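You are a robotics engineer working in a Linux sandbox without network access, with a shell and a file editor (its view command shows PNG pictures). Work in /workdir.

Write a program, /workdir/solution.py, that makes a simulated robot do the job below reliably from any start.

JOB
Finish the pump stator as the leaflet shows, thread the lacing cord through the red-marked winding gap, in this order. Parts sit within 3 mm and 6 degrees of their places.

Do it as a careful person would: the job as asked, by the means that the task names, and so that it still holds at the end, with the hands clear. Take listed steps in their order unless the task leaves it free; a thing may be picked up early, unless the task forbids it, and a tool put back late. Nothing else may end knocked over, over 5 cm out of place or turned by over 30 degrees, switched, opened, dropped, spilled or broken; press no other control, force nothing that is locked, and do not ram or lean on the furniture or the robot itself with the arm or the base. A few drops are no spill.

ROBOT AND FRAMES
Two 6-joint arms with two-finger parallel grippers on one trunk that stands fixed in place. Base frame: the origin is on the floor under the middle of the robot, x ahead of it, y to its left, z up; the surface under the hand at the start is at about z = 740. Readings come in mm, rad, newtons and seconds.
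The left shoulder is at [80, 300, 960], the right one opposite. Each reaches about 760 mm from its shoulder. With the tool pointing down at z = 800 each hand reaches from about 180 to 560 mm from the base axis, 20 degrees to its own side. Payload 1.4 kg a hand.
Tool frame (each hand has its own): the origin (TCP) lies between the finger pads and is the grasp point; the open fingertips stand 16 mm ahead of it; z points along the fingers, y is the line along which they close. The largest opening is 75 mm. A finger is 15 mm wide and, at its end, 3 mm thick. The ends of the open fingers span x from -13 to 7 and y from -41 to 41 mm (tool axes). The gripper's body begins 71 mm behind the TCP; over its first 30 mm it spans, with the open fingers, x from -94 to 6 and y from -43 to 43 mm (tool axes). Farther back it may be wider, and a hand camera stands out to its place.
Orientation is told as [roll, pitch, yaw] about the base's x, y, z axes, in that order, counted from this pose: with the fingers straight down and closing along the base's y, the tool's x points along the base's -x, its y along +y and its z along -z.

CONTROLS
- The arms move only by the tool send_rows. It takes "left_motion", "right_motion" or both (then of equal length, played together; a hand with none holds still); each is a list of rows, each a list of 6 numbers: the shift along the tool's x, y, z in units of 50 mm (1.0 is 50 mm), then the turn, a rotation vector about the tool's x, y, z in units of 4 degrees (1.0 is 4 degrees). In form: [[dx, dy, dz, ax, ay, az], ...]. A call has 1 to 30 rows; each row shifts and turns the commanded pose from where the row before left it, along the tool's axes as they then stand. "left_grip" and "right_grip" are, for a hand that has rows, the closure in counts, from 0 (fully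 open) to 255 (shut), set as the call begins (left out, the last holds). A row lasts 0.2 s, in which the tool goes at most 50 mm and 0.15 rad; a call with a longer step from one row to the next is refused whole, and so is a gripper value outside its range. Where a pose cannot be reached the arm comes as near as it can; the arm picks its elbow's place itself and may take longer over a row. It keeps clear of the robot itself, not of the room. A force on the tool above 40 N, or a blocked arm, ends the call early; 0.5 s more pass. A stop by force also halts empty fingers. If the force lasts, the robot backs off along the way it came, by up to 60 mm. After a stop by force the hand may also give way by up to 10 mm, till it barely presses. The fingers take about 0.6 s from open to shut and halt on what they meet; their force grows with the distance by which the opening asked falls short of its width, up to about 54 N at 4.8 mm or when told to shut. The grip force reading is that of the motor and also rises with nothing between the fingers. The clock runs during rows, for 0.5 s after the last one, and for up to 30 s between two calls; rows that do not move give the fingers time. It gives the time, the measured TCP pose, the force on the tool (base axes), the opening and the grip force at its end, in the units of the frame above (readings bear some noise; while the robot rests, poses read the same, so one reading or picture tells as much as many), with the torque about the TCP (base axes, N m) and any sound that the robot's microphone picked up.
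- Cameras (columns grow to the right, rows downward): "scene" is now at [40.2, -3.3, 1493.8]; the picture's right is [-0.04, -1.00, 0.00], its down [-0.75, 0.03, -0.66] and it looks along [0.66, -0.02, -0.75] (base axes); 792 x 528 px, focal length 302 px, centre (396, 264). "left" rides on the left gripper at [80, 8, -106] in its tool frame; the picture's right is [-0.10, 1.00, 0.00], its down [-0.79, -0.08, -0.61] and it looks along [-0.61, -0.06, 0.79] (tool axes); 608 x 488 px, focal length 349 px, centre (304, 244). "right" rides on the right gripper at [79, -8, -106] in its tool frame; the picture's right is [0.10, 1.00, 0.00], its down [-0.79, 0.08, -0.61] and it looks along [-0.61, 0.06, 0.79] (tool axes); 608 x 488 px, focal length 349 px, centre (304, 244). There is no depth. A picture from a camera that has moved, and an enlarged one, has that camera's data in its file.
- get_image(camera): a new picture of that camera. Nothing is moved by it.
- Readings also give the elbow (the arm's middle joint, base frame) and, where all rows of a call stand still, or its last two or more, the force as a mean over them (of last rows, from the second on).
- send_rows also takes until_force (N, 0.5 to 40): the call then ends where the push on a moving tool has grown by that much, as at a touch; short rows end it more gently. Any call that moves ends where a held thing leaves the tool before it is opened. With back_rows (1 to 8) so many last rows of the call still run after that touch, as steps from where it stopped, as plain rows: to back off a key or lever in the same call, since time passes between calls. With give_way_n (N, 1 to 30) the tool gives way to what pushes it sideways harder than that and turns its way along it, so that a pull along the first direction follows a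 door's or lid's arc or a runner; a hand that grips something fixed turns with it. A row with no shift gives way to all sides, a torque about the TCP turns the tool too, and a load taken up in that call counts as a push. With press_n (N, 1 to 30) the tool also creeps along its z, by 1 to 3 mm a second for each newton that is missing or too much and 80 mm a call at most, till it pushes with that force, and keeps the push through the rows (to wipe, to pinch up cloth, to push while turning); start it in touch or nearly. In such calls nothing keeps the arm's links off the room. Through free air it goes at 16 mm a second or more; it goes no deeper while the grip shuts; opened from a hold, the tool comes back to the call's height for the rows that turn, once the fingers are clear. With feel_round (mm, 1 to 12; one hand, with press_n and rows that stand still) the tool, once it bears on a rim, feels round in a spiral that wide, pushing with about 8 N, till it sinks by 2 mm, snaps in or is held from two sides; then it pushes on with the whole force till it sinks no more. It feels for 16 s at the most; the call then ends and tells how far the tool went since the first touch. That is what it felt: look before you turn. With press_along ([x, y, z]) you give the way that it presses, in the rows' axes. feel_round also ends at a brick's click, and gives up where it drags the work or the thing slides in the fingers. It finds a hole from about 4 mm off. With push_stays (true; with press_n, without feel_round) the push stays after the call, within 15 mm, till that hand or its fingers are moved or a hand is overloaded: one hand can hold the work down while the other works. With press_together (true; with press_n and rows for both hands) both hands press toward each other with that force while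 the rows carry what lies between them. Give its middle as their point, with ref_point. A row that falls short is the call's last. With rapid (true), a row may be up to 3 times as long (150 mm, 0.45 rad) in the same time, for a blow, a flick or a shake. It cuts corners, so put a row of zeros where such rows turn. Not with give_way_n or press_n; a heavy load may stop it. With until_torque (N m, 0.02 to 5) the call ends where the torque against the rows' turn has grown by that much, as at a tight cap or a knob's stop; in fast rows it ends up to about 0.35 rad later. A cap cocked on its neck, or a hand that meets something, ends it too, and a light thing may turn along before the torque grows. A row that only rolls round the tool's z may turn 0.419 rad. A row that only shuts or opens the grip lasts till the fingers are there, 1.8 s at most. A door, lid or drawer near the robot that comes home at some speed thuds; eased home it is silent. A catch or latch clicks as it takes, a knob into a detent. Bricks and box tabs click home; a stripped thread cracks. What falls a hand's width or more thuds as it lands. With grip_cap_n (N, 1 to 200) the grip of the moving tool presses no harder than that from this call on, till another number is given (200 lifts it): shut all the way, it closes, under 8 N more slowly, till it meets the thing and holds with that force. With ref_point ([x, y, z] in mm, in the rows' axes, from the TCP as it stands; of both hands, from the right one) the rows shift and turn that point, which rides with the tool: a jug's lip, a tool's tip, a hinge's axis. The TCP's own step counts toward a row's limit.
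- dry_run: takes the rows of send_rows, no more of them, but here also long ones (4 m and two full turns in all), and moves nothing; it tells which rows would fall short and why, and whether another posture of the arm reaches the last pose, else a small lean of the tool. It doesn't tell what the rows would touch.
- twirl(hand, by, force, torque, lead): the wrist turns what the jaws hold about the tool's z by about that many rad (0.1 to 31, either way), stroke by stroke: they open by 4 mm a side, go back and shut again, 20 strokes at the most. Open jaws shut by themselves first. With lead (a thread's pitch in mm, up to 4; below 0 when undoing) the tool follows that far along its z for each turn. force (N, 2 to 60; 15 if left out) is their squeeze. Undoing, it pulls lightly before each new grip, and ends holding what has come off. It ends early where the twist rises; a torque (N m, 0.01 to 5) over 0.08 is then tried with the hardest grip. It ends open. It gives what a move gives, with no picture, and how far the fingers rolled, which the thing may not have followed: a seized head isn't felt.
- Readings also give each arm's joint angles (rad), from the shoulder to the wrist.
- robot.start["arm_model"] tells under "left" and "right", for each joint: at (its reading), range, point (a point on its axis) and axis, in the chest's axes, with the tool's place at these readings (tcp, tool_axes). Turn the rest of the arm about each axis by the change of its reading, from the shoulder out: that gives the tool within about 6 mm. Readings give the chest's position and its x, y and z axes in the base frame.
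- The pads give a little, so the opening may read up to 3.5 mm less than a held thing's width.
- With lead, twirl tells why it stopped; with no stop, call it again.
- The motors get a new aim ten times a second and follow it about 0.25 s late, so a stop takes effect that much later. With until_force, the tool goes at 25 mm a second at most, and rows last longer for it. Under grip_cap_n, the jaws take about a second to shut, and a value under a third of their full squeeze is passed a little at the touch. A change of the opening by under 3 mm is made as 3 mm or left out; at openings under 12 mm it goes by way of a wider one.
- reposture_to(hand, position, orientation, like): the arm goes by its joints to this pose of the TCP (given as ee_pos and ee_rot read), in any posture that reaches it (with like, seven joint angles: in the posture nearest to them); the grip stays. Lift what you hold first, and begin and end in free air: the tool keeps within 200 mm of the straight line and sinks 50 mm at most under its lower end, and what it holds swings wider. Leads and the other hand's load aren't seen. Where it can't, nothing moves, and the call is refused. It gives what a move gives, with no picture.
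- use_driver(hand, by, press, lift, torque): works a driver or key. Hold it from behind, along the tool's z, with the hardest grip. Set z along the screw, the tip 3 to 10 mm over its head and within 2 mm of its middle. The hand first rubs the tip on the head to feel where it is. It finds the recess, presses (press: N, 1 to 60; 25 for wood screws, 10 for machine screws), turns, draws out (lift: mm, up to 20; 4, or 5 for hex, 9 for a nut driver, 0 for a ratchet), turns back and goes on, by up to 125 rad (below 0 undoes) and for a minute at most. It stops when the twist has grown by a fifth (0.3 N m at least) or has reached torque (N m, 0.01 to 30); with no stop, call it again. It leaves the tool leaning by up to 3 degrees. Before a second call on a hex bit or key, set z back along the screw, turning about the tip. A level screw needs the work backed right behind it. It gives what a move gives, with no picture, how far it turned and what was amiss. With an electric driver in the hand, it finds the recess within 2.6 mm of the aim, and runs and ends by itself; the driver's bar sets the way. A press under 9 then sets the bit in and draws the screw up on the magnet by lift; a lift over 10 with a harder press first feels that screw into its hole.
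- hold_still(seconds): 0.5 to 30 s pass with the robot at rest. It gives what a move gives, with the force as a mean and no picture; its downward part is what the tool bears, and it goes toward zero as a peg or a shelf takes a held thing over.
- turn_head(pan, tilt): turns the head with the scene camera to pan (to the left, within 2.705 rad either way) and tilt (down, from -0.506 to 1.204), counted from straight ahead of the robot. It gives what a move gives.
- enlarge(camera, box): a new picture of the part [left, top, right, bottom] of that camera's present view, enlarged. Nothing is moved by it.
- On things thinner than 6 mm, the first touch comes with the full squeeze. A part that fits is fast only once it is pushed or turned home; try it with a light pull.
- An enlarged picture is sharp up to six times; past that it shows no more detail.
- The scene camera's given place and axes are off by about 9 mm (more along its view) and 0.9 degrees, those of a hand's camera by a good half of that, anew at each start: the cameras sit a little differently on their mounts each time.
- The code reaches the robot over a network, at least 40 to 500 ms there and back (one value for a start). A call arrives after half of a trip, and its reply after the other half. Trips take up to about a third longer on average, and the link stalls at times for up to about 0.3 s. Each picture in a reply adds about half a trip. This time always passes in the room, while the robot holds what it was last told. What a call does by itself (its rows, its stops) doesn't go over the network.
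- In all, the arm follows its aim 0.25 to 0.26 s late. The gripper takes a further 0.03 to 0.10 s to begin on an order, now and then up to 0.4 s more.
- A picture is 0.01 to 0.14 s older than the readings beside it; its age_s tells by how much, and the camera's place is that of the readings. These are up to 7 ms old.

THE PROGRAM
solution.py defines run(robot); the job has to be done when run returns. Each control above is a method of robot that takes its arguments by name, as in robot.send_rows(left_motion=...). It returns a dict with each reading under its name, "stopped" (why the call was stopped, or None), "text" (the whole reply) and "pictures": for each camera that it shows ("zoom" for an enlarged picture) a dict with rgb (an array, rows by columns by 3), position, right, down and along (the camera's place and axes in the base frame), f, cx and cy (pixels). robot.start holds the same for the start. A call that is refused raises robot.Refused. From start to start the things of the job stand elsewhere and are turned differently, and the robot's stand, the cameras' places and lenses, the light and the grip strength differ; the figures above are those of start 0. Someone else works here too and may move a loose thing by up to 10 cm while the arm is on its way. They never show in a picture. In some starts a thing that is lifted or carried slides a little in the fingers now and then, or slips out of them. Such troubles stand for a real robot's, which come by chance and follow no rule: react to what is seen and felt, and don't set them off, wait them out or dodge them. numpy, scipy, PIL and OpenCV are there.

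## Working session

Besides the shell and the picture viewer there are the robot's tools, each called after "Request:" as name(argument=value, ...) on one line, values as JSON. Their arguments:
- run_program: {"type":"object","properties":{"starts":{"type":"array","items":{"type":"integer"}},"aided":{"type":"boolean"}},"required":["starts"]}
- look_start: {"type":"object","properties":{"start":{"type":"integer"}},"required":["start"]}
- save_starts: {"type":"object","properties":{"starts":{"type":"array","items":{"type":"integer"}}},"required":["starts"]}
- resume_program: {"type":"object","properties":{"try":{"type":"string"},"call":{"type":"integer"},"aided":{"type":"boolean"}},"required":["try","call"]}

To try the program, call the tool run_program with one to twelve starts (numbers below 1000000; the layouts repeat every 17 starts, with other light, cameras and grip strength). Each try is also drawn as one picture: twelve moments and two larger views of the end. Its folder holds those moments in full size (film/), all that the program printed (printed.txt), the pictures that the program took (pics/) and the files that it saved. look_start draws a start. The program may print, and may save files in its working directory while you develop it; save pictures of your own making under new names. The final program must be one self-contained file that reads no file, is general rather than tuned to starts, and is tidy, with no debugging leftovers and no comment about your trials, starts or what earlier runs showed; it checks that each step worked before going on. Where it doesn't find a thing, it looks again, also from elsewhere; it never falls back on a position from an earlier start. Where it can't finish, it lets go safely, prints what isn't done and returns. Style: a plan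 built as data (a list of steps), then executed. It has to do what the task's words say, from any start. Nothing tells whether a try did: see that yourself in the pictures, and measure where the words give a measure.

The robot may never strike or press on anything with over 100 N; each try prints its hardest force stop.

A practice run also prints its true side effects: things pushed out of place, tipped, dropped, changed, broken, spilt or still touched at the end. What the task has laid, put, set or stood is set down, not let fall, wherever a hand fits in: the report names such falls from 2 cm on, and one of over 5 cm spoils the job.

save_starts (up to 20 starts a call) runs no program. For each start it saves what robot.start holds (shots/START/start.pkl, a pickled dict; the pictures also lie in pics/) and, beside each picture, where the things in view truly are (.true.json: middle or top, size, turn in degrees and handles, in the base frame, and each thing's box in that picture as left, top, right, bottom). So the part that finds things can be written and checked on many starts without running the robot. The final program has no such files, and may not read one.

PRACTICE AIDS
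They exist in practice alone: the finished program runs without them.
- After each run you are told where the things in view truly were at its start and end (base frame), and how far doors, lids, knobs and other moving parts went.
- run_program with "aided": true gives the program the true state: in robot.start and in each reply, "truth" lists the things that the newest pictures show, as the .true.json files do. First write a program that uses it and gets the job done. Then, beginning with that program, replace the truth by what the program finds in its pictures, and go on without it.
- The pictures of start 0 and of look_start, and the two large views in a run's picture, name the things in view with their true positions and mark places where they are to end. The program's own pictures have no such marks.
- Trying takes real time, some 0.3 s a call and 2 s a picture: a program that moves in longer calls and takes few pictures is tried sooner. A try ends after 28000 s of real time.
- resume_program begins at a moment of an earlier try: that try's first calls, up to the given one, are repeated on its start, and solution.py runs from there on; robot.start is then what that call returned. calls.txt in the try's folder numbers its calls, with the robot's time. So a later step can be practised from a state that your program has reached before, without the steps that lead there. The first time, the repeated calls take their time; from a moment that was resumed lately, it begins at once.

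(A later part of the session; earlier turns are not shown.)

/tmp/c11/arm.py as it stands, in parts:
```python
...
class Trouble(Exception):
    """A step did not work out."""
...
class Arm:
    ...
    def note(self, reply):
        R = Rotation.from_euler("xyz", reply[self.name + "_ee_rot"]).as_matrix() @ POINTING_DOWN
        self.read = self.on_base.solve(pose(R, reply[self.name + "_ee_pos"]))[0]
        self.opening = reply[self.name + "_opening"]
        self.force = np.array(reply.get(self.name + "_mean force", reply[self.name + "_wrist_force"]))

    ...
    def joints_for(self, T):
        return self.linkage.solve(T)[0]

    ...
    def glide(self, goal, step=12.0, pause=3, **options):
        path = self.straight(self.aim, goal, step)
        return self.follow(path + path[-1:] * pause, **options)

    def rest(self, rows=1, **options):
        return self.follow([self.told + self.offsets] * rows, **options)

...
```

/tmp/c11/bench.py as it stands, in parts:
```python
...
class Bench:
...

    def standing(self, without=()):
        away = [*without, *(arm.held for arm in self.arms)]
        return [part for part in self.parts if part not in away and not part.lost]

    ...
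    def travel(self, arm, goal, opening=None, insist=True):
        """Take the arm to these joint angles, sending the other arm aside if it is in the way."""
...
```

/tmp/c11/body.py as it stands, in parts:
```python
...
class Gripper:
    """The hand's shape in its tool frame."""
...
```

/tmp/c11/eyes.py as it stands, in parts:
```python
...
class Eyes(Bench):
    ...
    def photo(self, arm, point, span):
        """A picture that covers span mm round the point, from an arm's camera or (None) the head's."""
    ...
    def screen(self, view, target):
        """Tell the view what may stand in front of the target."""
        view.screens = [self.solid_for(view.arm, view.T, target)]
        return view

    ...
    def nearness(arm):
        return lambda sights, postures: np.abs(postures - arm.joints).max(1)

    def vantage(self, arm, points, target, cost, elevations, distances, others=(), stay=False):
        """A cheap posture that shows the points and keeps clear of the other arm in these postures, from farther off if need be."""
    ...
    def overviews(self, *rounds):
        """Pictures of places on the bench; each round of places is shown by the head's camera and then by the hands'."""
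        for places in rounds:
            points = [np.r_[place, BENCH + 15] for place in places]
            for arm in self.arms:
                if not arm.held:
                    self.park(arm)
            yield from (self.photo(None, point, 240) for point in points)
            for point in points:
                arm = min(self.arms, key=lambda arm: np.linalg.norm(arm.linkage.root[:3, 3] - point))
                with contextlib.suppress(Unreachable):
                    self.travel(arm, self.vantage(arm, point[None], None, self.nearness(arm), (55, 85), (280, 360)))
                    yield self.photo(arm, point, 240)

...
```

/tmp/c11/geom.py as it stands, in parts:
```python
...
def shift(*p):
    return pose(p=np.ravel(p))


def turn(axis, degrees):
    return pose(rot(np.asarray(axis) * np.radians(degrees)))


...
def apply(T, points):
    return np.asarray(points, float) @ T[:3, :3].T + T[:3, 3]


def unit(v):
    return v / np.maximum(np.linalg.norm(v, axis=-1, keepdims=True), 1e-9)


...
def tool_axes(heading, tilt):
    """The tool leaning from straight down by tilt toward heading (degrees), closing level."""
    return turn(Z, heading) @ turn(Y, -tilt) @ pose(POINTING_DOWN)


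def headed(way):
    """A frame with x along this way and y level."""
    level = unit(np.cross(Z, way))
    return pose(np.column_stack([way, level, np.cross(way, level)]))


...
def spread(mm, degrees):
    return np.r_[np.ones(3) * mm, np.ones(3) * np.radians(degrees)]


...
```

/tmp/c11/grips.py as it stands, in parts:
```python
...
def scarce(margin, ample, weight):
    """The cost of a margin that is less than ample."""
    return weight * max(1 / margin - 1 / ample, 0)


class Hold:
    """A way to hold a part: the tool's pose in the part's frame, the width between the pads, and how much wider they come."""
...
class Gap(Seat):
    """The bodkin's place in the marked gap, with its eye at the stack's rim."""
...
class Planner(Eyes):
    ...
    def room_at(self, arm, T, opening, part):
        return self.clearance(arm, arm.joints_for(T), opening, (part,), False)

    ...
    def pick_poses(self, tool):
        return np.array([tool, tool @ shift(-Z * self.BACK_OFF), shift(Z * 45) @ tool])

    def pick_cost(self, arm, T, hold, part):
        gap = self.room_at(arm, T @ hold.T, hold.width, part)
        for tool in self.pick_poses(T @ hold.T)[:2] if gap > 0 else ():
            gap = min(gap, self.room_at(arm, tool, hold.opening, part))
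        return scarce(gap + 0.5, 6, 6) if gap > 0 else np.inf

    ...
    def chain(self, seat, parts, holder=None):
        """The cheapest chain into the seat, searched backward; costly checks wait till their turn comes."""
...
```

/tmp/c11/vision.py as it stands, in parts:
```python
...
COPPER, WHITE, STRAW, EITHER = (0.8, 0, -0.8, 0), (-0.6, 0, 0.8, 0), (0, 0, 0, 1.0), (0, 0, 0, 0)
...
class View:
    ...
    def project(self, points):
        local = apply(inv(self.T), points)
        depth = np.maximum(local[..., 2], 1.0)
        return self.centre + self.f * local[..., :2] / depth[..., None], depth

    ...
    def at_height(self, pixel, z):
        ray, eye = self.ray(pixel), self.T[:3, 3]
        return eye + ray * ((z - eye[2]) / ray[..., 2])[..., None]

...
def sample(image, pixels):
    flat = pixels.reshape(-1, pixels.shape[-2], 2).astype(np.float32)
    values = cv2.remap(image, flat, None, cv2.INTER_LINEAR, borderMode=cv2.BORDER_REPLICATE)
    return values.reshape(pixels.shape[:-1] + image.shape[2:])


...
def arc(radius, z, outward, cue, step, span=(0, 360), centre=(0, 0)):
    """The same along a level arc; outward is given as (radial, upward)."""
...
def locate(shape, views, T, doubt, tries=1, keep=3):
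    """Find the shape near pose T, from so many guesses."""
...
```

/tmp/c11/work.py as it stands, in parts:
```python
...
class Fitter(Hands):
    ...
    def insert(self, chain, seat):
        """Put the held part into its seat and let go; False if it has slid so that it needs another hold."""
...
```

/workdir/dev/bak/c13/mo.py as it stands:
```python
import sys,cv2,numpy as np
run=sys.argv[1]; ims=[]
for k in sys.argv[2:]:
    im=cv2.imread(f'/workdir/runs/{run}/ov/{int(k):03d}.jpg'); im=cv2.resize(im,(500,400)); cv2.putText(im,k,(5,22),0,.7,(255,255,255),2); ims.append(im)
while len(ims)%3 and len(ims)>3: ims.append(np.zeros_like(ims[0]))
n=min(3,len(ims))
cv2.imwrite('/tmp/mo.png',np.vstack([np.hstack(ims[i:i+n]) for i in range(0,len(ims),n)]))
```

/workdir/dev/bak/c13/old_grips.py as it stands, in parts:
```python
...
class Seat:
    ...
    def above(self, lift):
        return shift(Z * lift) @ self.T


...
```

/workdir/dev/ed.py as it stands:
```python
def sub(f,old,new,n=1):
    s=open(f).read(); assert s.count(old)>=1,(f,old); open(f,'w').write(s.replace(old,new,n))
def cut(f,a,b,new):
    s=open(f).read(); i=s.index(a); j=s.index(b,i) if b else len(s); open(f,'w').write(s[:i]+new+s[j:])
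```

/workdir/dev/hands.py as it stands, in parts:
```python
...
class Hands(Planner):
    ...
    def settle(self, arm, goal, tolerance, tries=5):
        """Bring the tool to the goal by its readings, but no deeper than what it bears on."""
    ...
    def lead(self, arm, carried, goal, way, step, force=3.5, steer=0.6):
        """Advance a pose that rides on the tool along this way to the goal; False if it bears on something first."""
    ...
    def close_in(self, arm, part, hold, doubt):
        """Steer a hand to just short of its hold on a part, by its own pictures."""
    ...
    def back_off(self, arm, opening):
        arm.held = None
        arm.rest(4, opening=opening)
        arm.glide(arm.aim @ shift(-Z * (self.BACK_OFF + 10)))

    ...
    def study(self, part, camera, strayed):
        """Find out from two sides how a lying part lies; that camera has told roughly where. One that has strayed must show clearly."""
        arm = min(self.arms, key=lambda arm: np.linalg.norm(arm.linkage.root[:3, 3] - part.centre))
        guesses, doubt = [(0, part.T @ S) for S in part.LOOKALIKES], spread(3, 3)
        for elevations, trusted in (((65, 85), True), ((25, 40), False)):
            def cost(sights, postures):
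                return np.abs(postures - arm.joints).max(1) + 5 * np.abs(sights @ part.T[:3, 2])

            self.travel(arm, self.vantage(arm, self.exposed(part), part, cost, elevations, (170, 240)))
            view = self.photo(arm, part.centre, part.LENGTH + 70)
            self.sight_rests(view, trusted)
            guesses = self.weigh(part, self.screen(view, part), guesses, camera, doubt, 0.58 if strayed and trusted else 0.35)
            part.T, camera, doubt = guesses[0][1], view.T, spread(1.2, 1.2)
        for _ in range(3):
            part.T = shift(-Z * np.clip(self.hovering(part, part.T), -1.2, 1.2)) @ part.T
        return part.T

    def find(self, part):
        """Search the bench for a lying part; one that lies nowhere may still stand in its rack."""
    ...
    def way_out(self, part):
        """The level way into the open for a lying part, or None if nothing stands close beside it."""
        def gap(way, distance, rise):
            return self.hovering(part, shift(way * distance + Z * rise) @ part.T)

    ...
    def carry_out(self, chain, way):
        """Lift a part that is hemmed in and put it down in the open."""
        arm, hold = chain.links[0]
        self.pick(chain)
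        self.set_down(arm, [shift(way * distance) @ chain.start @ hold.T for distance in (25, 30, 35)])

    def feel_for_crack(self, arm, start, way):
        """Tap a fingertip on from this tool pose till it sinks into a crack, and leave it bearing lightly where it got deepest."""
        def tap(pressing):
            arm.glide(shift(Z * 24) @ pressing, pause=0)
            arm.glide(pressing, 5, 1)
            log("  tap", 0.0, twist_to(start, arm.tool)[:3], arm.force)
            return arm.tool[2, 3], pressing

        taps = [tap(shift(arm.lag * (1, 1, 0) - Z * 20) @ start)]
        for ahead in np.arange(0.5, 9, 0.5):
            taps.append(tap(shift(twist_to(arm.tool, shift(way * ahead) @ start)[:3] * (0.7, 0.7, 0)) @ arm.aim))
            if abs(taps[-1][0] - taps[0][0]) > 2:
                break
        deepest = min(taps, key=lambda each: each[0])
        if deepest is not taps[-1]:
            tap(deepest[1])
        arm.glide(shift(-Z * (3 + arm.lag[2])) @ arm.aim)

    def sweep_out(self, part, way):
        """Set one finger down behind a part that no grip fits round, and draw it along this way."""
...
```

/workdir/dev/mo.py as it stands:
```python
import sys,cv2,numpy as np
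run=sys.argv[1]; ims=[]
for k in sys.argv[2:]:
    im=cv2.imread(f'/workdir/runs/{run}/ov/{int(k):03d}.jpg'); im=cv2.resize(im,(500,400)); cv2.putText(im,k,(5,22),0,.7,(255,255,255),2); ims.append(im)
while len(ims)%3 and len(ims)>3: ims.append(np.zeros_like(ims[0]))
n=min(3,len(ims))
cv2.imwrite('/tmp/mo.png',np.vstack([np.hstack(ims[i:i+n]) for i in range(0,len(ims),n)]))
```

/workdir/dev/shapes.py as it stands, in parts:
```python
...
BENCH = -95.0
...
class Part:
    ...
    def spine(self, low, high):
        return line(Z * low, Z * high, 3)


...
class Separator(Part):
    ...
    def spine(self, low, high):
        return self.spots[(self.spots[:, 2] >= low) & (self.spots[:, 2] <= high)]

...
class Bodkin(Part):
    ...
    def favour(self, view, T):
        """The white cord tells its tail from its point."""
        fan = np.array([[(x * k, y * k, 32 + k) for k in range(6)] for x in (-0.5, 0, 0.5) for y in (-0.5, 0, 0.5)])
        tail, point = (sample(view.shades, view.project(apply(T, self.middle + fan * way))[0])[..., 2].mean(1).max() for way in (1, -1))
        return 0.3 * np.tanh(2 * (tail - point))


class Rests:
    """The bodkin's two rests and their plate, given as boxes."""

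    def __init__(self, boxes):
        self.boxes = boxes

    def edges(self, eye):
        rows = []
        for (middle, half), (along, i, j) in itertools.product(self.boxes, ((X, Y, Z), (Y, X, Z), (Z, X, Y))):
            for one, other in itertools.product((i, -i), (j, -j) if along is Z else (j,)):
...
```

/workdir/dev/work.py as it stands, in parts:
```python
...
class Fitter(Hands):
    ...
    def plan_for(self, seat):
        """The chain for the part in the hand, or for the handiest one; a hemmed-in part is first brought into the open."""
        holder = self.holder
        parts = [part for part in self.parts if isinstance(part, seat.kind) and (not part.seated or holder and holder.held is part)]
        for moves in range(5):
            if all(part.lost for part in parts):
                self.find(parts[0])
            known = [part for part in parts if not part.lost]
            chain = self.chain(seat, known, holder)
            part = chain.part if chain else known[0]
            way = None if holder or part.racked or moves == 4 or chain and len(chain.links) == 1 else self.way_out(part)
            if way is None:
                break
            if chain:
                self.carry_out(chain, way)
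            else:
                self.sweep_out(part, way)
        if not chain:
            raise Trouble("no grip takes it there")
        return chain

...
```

```bash
cd /workdir/dev; cat ed.py; sed -n 75,200p vision.py
```

```text
def sub(f,old,new,n=1):
    s=open(f).read(); assert s.count(old)>=1,(f,old); open(f,'w').write(s.replace(old,new,n))
def cut(f,a,b,new):
    s=open(f).read(); i=s.index(a); j=s.index(b,i) if b else len(s); open(f,'w').write(s[:i]+new+s[j:])
def edge(a, b, outward, cue, step=1.5):
    """Rows of point, direction, outward direction and cue along a straight edge."""
    a, b = np.asarray(a, float), np.asarray(b, float)
    count = max(1, int(np.linalg.norm(b - a) / step))
    points = a + (b - a) * ((np.arange(count) + 0.5) / count)[:, None]
    return np.hstack([points, np.tile(np.r_[unit(b - a), outward, cue], (count, 1))])


def arc(radius, z, outward, cue, step, span=(0, 360), centre=(0, 0)):
    """The same along a level arc; outward is given as (radial, upward)."""
    count = max(1, int(np.radians(span[1] - span[0]) * radius / step))
    angles = np.radians(span[0] + (span[1] - span[0]) * (np.arange(count) + 0.5) / count)
    radial = np.c_[np.cos(angles), np.sin(angles), np.zeros(count)]
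    return np.hstack([radial * radius + np.r_[centre, z], np.cross(Z, radial),
                      radial * outward[0] + Z * outward[1], np.tile(cue, (count, 1))])


def moved(T, edges):
    R = T[:3, :3]
    return np.hstack([apply(T, edges[:, :3]), edges[:, 3:6] @ R.T, edges[:, 6:9] @ R.T, edges[:, 9:]])


def flanks(eye, centre, radius, low, high, cue, step=1.5):
    """The two contour lines of an upright cylinder."""
    toward = np.r_[eye[:2] - centre[:2], 0]
    lean = radius / np.linalg.norm(toward)
    rows = []
    for side in (-1, 1):
        normal = unit(toward) * lean + side * np.cross(Z, unit(toward)) * np.sqrt(max(1 - lean ** 2, 0))
        foot = np.r_[centre[:2], 0] + normal * radius
        rows.append(edge(foot + Z * low, foot + Z * high, normal, cue, step))
    return np.vstack(rows)


def contour(corners, eye, cue, steps=(1.2, 0.6)):
    """The contour of the convex body with these corners; steps are for long and for short edges."""
    middle = corners.mean(0)
    sight = unit(middle - eye)
    across = unit(np.cross(sight, (0.31, 0.52, 0.8)))
    rays = corners - eye
    flat = np.c_[rays @ across, rays @ np.cross(sight, across)] / (rays @ sight)[:, None]
    ring = corners[cv2.convexHull((flat * 1000).astype(np.float32), returnPoints=False)[:, 0]]
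    rows = []
    for a, b in zip(ring, np.roll(ring, -1, 0)):
        outward = unit(np.cross(a - eye, b - eye))
        rows.append(edge(a, b, outward * np.sign(outward @ (a - middle)), cue, steps[int(np.linalg.norm(b - a) < 12)]))
    return np.vstack(rows)


def outline(pieces, eye, cue):
    """The outline of several convex bodies together."""
    contours = [contour(corners, eye, cue) for corners in pieces]
    rows = np.vstack(contours)
    beside = rows[:, :3] + 0.15 * rows[:, 6:9] - eye
    return rows[~np.any([(beside @ each[:, 6:9].T < 0).all(1) for each in contours], 0)]


def image_edges(view, edges):
    """Pixels of edge points and their outward unit normals in the picture."""
    pixels, depth = view.project(edges[:, :3])
    along = unit(view.project(edges[:, :3] + 0.1 * edges[:, 3:6])[0] - pixels)
    normals = np.c_[along[:, 1], -along[:, 0]]
    outward = view.project(edges[:, :3] + 0.1 * edges[:, 6:9])[0] - pixels
    return pixels, normals * np.where((normals * outward).sum(1) < 0, -1, 1)[:, None], depth


def contrast(difference, cues):
    """How well a step in colour (inside less outside) suits each edge's cue."""
    signed = np.einsum("n...c,nc->n...", difference, cues)
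    unsigned = np.abs(difference[..., :3]).mean(-1)
    free = ~cues.any(1).reshape((-1,) + (1,) * (signed.ndim - 1))
    return np.maximum(np.where(free, unsigned, signed), 0)


def saturated(strength):
    return strength / (strength + 0.25)


def falls(profile):
    """The drop from inside to outside at each place along profiles across edges."""
    return (2 * (profile[:, 2:-4] + profile[:, 1:-5] - profile[:, 4:-2] - profile[:, 5:-1])
            + profile[:, :-6] - profile[:, 6:]) / 5


def seek_edges(view, edges, reach):
    """For each edge point, the offset (pixels) to the likeliest step within reach, and its strength."""
    pixels, normals, _ = image_edges(view, edges)
    pitch = max(0.5, reach / 12)
    half = int(np.ceil(reach / pitch)) + 18
    offsets = np.arange(-half, half + 1) * pitch
    along = np.c_[normals[:, 1], -normals[:, 0]]
    lines = pixels[:, None] + normals[:, None] * offsets[:, None]
    profile = sum(sample(view.plain, lines + along[:, None] * k) for k in (-2, -1, 0, 1, 2)) / 5
    steps = contrast(falls(shades(profile)), edges[:, 9:])
    # The soft border of a shadow goes on falling to both sides; a true edge does not.
    steps = saturated(np.maximum(steps[:, 10:-10] - np.minimum(steps[:, :-20], steps[:, 20:]), 0))
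    profile, offsets = profile[:, 10:-10], offsets[13:-13]
    here = steps[:, 4:-4]
    merit = here * (here >= steps[:, 3:-5]) * (here > steps[:, 5:-3]) * np.exp(-0.5 * (offsets[4:-4] / (0.6 * reach)) ** 2)
    rows, best = np.arange(len(edges)), merit.argmax(1) + 4
    strength = np.where(merit.max(1) > 0, steps[rows, best], 0)
    # Logarithms draw an edge toward its darker side, so its exact place is read from plain values.
    drops = falls(profile)
    drops = np.einsum("nkc,nc->nk", drops, unit(drops[rows, best]))
    for _ in range(3):
        best = best - 1 + np.argmax([drops[rows, best + k] for k in (-1, 0, 1)], 0)
    a, b, c = (drops[rows, best + k] for k in (-1, 0, 1))
    fine = 0.5 * (a - c) / np.minimum(a - 2 * b + c, -1e-6)
    return offsets[best] + np.clip(fine, -0.5, 0.5) * pitch, strength


def seen_edges(shape, T, view):
    """The edges of a shape at pose T that the view shows, in the shape's frame."""
    eye = apply(inv(T), view.T[:3, 3])
    edges = shape.edges(eye)
    endwise = np.abs((unit(eye - edges[:, :3]) * edges[:, 3:6]).sum(1))
    edges = edges[endwise < (0.95 if 2 * (endwise < 0.95).sum() > len(edges) else 0.998)]
    return edges[view.shows(apply(T, edges[:, :3]))]


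# A fitted pose, the share of its edges that were found, their number, the pose's covariance,
# and a finer measure than the share by which to compare fits.
Fit = collections.namedtuple("Fit", "T share count covariance merit", defaults=(0.0, 0, None, 0.0))


def refine(shape, views, T, doubt, reaches=(10, 6, 4, 2.5, 2), prior=None):
```

```bash
cd /workdir/dev; cat > /tmp/e.py <<'EOF'
from ed import *
cut('hands.py','    def feel_for_crack',None,'''    def cord_holds(self, part):
        """Look down on the cord that leaves a lying part; gives holds on it, the cheaper the nearer they are to the part."""
        arm, points = self.nearest(part.centre), apply(part.T, part.spine(0, part.LENGTH + 15))
        self.travel(arm, self.vantage(arm, points, part, self.nearness(arm), (70, 85), (170, 240)))
        view = self.screen(self.photo(arm, points.mean(0), part.LENGTH + 75), part)
        seen = locate(part, [view], part.T, spread(3, 1.5), 12).T
        frames = part.cord(view, seen)
        log("cord", [(inv(seen) @ T)[:3, 3].round(1) for T in frames[::3]], view=view, items=[(part, seen)])
        return [Hold(inv(seen) @ T @ turn(Z, heading) @ shift(-3, 0, -0.5) @ tool_axes(0, tilt) @ shift(-Gripper.FRONT, 0, -Gripper.TIP), 2, k)
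                for k, T in enumerate(frames[6::2]) for heading in (0, 180) for tilt in (5, 20, 35, 50)]

    def tow(self, part, way):
        """Pinch the cord of a part that no grip fits round, and draw it along this way."""
        options = []
        for hold, arm in itertools.product(self.cord_holds(part), self.arms):
            tool = part.T @ hold.T
            spare = arm.spare(np.r_[self.pick_poses(tool), [shift(way * 40) @ tool]]).min()
            if spare > 6 and self.room_at(arm, shift(way * 40 + Z * 5) @ tool, hold.opening, part) > 0:
                lifted = shift(Z * 2) @ part.T
                options.append((hold.cost + scarce(spare, 45, 60) + self.pick_cost(arm, lifted, hold, part), len(options), arm, hold))
        cost, _, arm, hold = min(options, default=[np.inf] * 4)
        if cost == np.inf:
            raise Trouble(f"no finger reaches the {part.NAME}")
        log("tow", len(options), cost, hold.cost, arm.name, (part.T @ hold.T)[:3, 2], (part.T @ hold.T)[:3, 3] - part.tail)
        self.close_in(arm, part, hold, spread(3.5, 2))
        self.settle(arm, part.T @ hold.T, 1.2)
        self.lead(arm, HERE, shift(-Z * 5) @ part.T @ hold.T, -Z, 2.5, 2)
        log("astride", view=self.photo(arm, part.tail, 100))
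        arm.rest(5, opening=0, grip_cap_n=20)
        log("pinched", arm.opening, view=self.photo(arm, part.tail, 100))
        part.T, part.lost = shift(way * 15) @ part.T, True
        arm.glide(shift(Z * 7) @ arm.tool, 4)
        arm.glide(shift(way * 40) @ arm.aim, 4)
        log("towed", arm.opening, view=self.photo(arm, part.tail, 140))
        self.back_off(arm, hold.opening)
''')
sub('hands.py',"arm = min(self.arms, key=lambda arm: np.linalg.norm(arm.linkage.root[:3, 3] - part.centre))","arm = self.nearest(part.centre)")
sub('eyes.py',"arm = min(self.arms, key=lambda arm: np.linalg.norm(arm.linkage.root[:3, 3] - point))","arm = self.nearest(point)")
sub('bench.py','''    def standing(self''','''    def nearest(self, point):
        return min(self.arms, key=lambda arm: np.linalg.norm(arm.linkage.root[:3, 3] - point))

    def standing(self''')
sub('shapes.py','''        return 0.3 * np.tanh(2 * (tail - point))
''','''        return 0.3 * np.tanh(2 * (tail - point))

    def cord(self, view, T):
        """Level frames, 2 mm apart with x along the cord, that follow it from the tail in a picture from above."""
        frames = [shift(apply(T, Z * self.LENGTH)) @ headed(unit(T[:3, 2] * (1, 1, 0)))]
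        probes = [[(x, y, 0) for x in (1.5, 2.5, 3.5)] for y in (-2.5, -0.5, 0.5, 2.5)]
        for _ in range(20):
            bends = [frames[-1] @ turn(Z, angle) for angle in range(-30, 31, 5)]
            blue = sample(view.shades, view.project([apply(bend, probes) for bend in bends])[0])[..., 2].mean(2)
            frames.append(bends[np.argmax(blue @ (-1, 1, 1, -1))] @ shift(X * 2))
        return frames
''')
sub('work.py','''            if chain:
                self.carry_out(chain, way)
            else:
                self.sweep_out(part, way)
''','''            if chain:
                self.carry_out(chain, way)
            elif isinstance(part, Bodkin):
                self.tow(part, way)
            else:
                break
''')
EOF
cp /tmp/e.py e_.py; ./py e_.py; rm e_.py
cat > drive.json <<'EOF'
{"all": {"limit": 1500, "resume":["036_start169",32], "stop": 18,
"before": "devlog.STATE['calls']=250\nfor a in job.arms:\n  a.note(robot.start); a.told=a.read.copy()\na=job.arms[1]\na.glide(shift(Z*30)@a.aim,5,until_force=0.5)",
"after": "p=job.parts[-1]\nfor k in range(3):\n  w=job.way_out(p)\n  if w is None or job.chain(Gap(),[p]): break\n  job.tow(p,w); job.find(p)"}}
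EOF
```

```text
(no output)
```

Request:
resume_program(try="036_start169", call=250, aided=true)

```text
start 169: the program ran to its end; ended at 589 s after 12 calls; force stops 0; side effects: none; picture: runs/038_start169/film.png
truly, at the start (base frame, mm): slot wedge middle [446.0, 465.0, 779.0], turned -90.0 degrees; slot wedge middle [446.0, 429.0, 779.0], turned -90.0 degrees; slot wedge middle [446.0, 393.0, 779.0], turned -90.0 degrees; slot wedge middle [446.0, 357.0, 779.0], turned -90.0 degrees; slot wedge middle [446.0, 321.0, 779.0], turned -90.0 degrees; slot wedge middle [446.0, 285.0, 779.0], turned -90.0 degrees; phase separator middle [425.0, -100.0, 766.0], turned -90.0 degrees; phase separator middle [425.0, -148.0, 766.0], turned -90.0 degrees; phase separator middle [425.0, -196.0, 766.0], turned -90.0 degrees; red lead sleeve middle [425.0, -282.0, 782.0], turned -90.0 degrees; yellow lead sleeve middle [425.0, -319.0, 782.0], turned -90.0 degrees; blue lead sleeve middle [425.0, -245.0, 782.0], turned -90.0 degrees; lacing cord middle [406.0, 47.0, 772.0]; red-marked winding gap top [454.0, 104.0, 843.0], turned -45.0 degrees; lacing bodkin middle [443.0, -6.0, 742.0], turned -90.0 degrees; yellow patch lead middle [400.0, 649.0, 743.0]
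truly, at the end (base frame, mm): slot wedge middle [446.0, 465.0, 779.0], turned -90.0 degrees; slot wedge middle [446.0, 429.0, 779.0], turned -90.0 degrees; slot wedge middle [446.0, 393.0, 779.0], turned -90.0 degrees; slot wedge middle [446.0, 357.0, 779.0], turned -90.0 degrees; slot wedge middle [446.0, 321.0, 779.0], turned -90.0 degrees; slot wedge middle [446.0, 285.0, 779.0], turned -90.0 degrees; phase separator middle [425.0, -100.0, 766.0], turned -90.0 degrees; phase separator middle [425.0, -148.0, 766.0], turned -90.0 degrees; phase separator middle [425.0, -196.0, 766.0], turned -90.0 degrees; blue lead sleeve middle [425.0, -245.0, 782.0], turned -90.0 degrees; lacing cord middle [428.0, 50.0, 772.0]; lacing bodkin middle [441.0, -6.0, 741.0], turned -90.0 degrees; yellow patch lead middle [400.0, 649.0, 743.0]; blue patch lead middle [500.0, 649.0, 743.0]; pump stator leaflet middle [758.0, 133.0, 873.0], turned -85.0 degrees; yellow plug middle [374.0, 760.0, 746.0], turned 0.0 degrees
```

```bash
cd /workdir; tail -12 runs/038_start169/log.txt | cut -c1-200
```

```text
   15 c257 t550 vantage right 1.00 1 [-43.05  -0.14 206.15] 
   15 c257 t550 route [0, 1] 1.36 14 25 
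   18 c259 t554 rests 0.88 146 [-1.79 -2.   -0.5  -0.06 -0.01  0.51] [ov3]
   25 c259 t554 study [(0, (0.6), (0.67), ([ -57.2, -153. ,  -87.3]), ([ 0.03, -1.  , -0.01])), (0, (0.72), (0.87), ([ -56.6, -150.3,  -91.9]), ([-1.  ,  0.01, -0.05])), (0, (0.6), (0.67), ([ -57.2, -
   25 c259 t554 vantage right 0.74 41 [-176.89   -5.7   146.69] 
   25 c259 t554 route [0, 1] 1.74 14 25 
   31 c261 t566 rests 0.90 109 [ 0.89 -1.84 -1.23 -0.14  0.02  0.43] [ov5]
   35 c261 t566 study [((1.02), (0.37), (0.41), ([ -56.5, -150.4,  -92.4]), ([-1.  ,  0.01, -0.01])), ((0.89), (0.35), (0.36), ([ -56.5, -153.1,  -91. ]), ([ 0.03, -1.  , -0.  ])), ((0.89), (0.38), (0
   35 c261 t566 TRUTH lacing bodkin [ -54. -151.  -94.] t180 y-90 
   54 c261 t566 chain 43.14 [('right', 174), ('left', 38)] 15.00 
   65 c262 t566 end [ov7]
   65 c262 t566 TRUTH lacing bodkin [ -54. -151.  -94.] t180 y-90 
```

```bash
cd /workdir/dev; sed -i 's/if w is None or job.chain(Gap(),\[p\]): break/if w is None or k and job.chain(Gap(),[p]): break/' drive.json; cat drive.json
```

```text
{"all": {"limit": 1500, "resume":["036_start169",32], "stop": 18,
"before": "devlog.STATE['calls']=250\nfor a in job.arms:\n  a.note(robot.start); a.told=a.read.copy()\na=job.arms[1]\na.glide(shift(Z*30)@a.aim,5,until_force=0.5)",
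"after": "p=job.parts[-1]\nfor k in range(3):\n  w=job.way_out(p)\n  if w is None or k and job.chain(Gap(),[p]): break\n  job.tow(p,w); job.find(p)"}}
```

Request:
resume_program(try="036_start169", call=250, aided=true)

```text
start 169: the program ran to its end; ended at 675 s after 44 calls; force stops 0; side effects: none; picture: runs/039_start169/film.png
truly, at the start (base frame, mm): slot wedge middle [446.0, 465.0, 779.0], turned -90.0 degrees; slot wedge middle [446.0, 429.0, 779.0], turned -90.0 degrees; slot wedge middle [446.0, 393.0, 779.0], turned -90.0 degrees; slot wedge middle [446.0, 357.0, 779.0], turned -90.0 degrees; slot wedge middle [446.0, 321.0, 779.0], turned -90.0 degrees; slot wedge middle [446.0, 285.0, 779.0], turned -90.0 degrees; phase separator middle [425.0, -100.0, 766.0], turned -90.0 degrees; phase separator middle [425.0, -148.0, 766.0], turned -90.0 degrees; phase separator middle [425.0, -196.0, 766.0], turned -90.0 degrees; red lead sleeve middle [425.0, -282.0, 782.0], turned -90.0 degrees; yellow lead sleeve middle [425.0, -319.0, 782.0], turned -90.0 degrees; blue lead sleeve middle [425.0, -245.0, 782.0], turned -90.0 degrees; lacing cord middle [406.0, 47.0, 772.0]; red-marked winding gap top [454.0, 104.0, 843.0], turned -45.0 degrees; lacing bodkin middle [443.0, -6.0, 742.0], turned -90.0 degrees; yellow patch lead middle [400.0, 649.0, 743.0]
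truly, at the end (base frame, mm): slot wedge middle [446.0, 465.0, 779.0], turned -90.0 degrees; slot wedge middle [446.0, 429.0, 779.0], turned -90.0 degrees; slot wedge middle [446.0, 393.0, 779.0], turned -90.0 degrees; slot wedge middle [446.0, 357.0, 779.0], turned -90.0 degrees; slot wedge middle [446.0, 321.0, 779.0], turned -90.0 degrees; slot wedge middle [446.0, 285.0, 779.0], turned -90.0 degrees; phase separator middle [425.0, -100.0, 766.0], turned -90.0 degrees; phase separator middle [425.0, -148.0, 766.0], turned -90.0 degrees; phase separator middle [425.0, -196.0, 766.0], turned -90.0 degrees; blue lead sleeve middle [425.0, -245.0, 782.0], turned -90.0 degrees; lacing cord middle [427.0, 49.0, 772.0]; red-marked winding gap top [454.0, 104.0, 843.0], turned -45.0 degrees; lacing bodkin middle [449.0, -7.0, 741.0], turned -103.0 degrees; yellow patch lead middle [400.0, 649.0, 743.0]; pump stator leaflet middle [758.0, 133.0, 873.0], turned -85.0 degrees; blue patch lead middle [500.0, 649.0, 743.0]
```

```bash
cd /workdir; sed -n '/TRUTH/,$p' runs/039_start169/log.txt | grep -v "route\|vantage\|study" | cut -c1-220 | head -50
```

```text
   34 c261 t565 TRUTH lacing bodkin [ -54. -151.  -94.] t180 y-90 
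   44 c264 t581 cord [([ 0.,  0., 58.]), ([-0.1,  0.9, 63.9]), ([-0.2,  2. , 69.6]), ([-0.2,  6.7, 73.3]), ([-0.2, 12.5, 74.1]), ([-0.1, 18.3, 72.6]), ([-0. , 23.1, 69. ])] [ov7]
   44 c264 t581 tow 44 0.79 0 left [ 0.29 -0.49 -0.82] [-1.08 -6.01 16.63] 
   47 c266 t585 look left lacing bodkin 0.61 53 [ 1.34 -4.27 -2.99 -0.01 -0.07 -0.23] [0.69 0.66 1.51] [ov8]
   53 c269 t594 look left lacing bodkin 0.69 104 [ 6.56 -1.45 -2.02 -1.27  3.43 -0.89] [1.75 0.87 3.49] [ov9]
   57 c271 t601   settle [ 0.84 -0.48 -1.63] [-2.63  2.15  1.11] 
   58 c272 t601 look left lacing bodkin 0.71 59 [-3.9  -1.72 -5.05 -1.31 -0.6   0.37] [0.66 0.77 0.91] [ov10]
   59 c273 t603   settle [-1.52  1.19 -3.95] [0.33 0.23 0.76] 
   60 c274 t604   settle [-1.52  1.09 -3.75] [0.97 0.53 4.7 ] 
   61 c275 t605   settle [-1.42  0.99 -3.73] [ 0.77 -0.27  3.53] 
   62 c276 t607   settle [-1.12  1.09 -3.81] [ 1.11 -0.08  2.42] 
   63 c277 t608   settle [-1.22  1.   -3.52] [1.17 0.6  5.85] 
   63 c278 t610   lead 8.59 [-1.12  0.8   0.  ] lag [-6.55  5.09 -9.8 ] [ 1.39 -0.45  3.04] 
   64 c279 t610 astride [ov11]
   68 c281 t612 pinched 0.00 [ov12]
   73 c284 t618 towed 0.00 [ov13]
   83 c289 t631 lying lacing bodkin [((0.36), (0.58), ([ -49., -153.,  -89.]), ([-0.23, -0.97, -0.  ])), ((0.31), (0.56), ([ -49., -153.,  -89.]), ([-0.23, -0.97, -0.  ])), ((0.23), (0.53), ([ -49., -153.,  -89.]), ([-0.
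   88 c291 t638 rests 0.72 130 [ 0.41  0.05 -0.22 -0.03 -0.06  0.47] [ov15]
  104 c293 t650 rests 0.80 177 [ 0.42 -0.63 -0.85 -0.21  0.03  0.3 ] [ov17]
  106 c293 t650 TRUTH lacing bodkin [ -46. -152.  -94.] t180 y-103 
  127 c293 t650 chain 45.04 [('right', 178), ('left', 38)] 15.00 
  140 c294 t650 end [ov19]
  140 c294 t650 TRUTH lacing bodkin [ -46. -152.  -94.] t180 y-103 
```

```bash
cd /workdir; dev/py dev/mo.py 039_start169 7 10 11 12 13 15
```

```text
(no output)
```

View /tmp/mo.png

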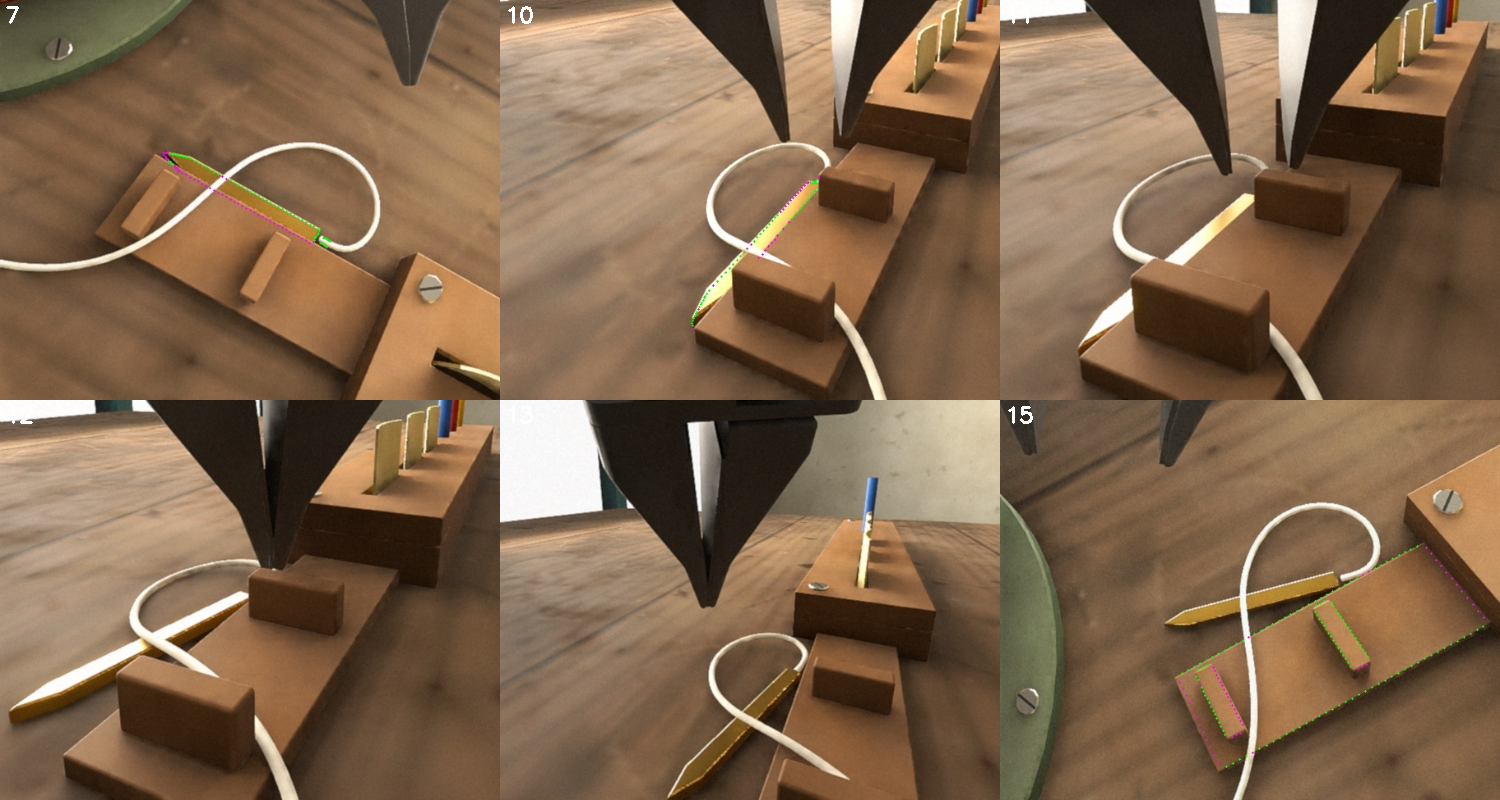

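```bash
cd /workdir/dev; cat > e_.py <<'EOF'
from ed import *
cut('hands.py','    def cord_holds',None,'''    def cord_pinches(self, arm, part):
        """Look down on the cord that leaves a lying part; gives tool poses astride it where the bench is bare, nearest first."""
        points = apply(part.T, part.spine(0, part.LENGTH + 15))
        self.travel(arm, self.vantage(arm, points, part, self.nearness(arm), (70, 85), (170, 240)))
        view = self.screen(self.photo(arm, points.mean(0), part.LENGTH + 85), part)
        seen = locate(part, [view], part.T, spread(3, 1.5), 12).T
        ring = np.insert(arc(16, 0, (1, 0), EITHER, 3)[:, :3], 3, 0, 1)
        frames = [T for T in part.cord(view, seen)[6::2] if self.gap(ring + np.r_[T[:3, 3], 0], [part]) > 0]
        log("cord", [T[:2, 3].round() for T in frames], view=view, items=[(part, seen)])
        return [T @ turn(Z, heading) @ shift(-X * 3) @ tool_axes(0, tilt) @ shift(-Gripper.FRONT, 0, -Gripper.TIP)
                for T in frames for tilt in (8, 20, 35, 50) for heading in (0, 180)]

    def tow(self, part, way):
        """Pinch the cord of a part that no grip fits round, and draw it along this way."""
        arm = self.nearest(part.centre)
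        strokes = [np.array([shift(Z * 30) @ T, T, shift(way * 40 + Z * 7) @ T]) for T in self.cord_pinches(arm, part)]
        for above, tool, end in strokes:
            if arm.spare(np.array([above, tool, end])).min() > 12 and min(self.room_at(arm, T, 20, part) for T in (tool, end)) > 0.5:
                break
        else:
            raise Trouble(f"no finger reaches the {part.NAME}")
        log("tow", len(strokes), arm.name, tool[:3, 2], tool[:3, 3] - part.tail)
        self.travel(arm, arm.joints_for(above), 20)
        self.settle(arm, shift(Z * 6) @ tool, 2)
        self.lead(arm, HERE, shift(-Z * 8) @ tool, -Z, 2.5, 2.5)
        log("astride", view=self.photo(arm, part.tail, 100))
        arm.rest(5, opening=0, grip_cap_n=20)
        log("pinched", arm.opening, view=self.photo(arm, part.tail, 100))
        part.T, part.lost = shift(way * 15) @ part.T, True
        arm.glide(shift(Z * 9) @ arm.tool, 4)
        arm.glide(shift(way * 40) @ arm.aim, 4)
        log("towed", arm.opening, view=self.photo(arm, part.tail, 140))
        self.back_off(arm, 20)
''')
cut('shapes.py','    def cord(self','        probes','''    def cord(self, view, T):
        """Frames on the bench, 2 mm apart with x along the cord, that follow it from the tail in a picture from above."""
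        tail = view.at_height(view.project(apply(T, Z * self.LENGTH))[0], BENCH + 1.5)
        frames = [shift(tail) @ headed(unit(T[:3, 2] * (1, 1, 0)))]
''')
EOF
./py e_.py; rm e_.py; grep -n "^BENCH" *.py; grep -n "\.width" shapes.py lace.py work.py | head
cat > drive.json <<'EOF'
{"all": {"limit": 2500, "skip": [5, 6, 7, 8, 9, 10, 11, 12, 13, 14, 15, 16], "stop": 19}}
EOF
```

```text
shapes.py:5:BENCH = -95.0
work.py:65:                arm.keep(part, Hold(inv(arm.in_hand), arm.hold.width))
```

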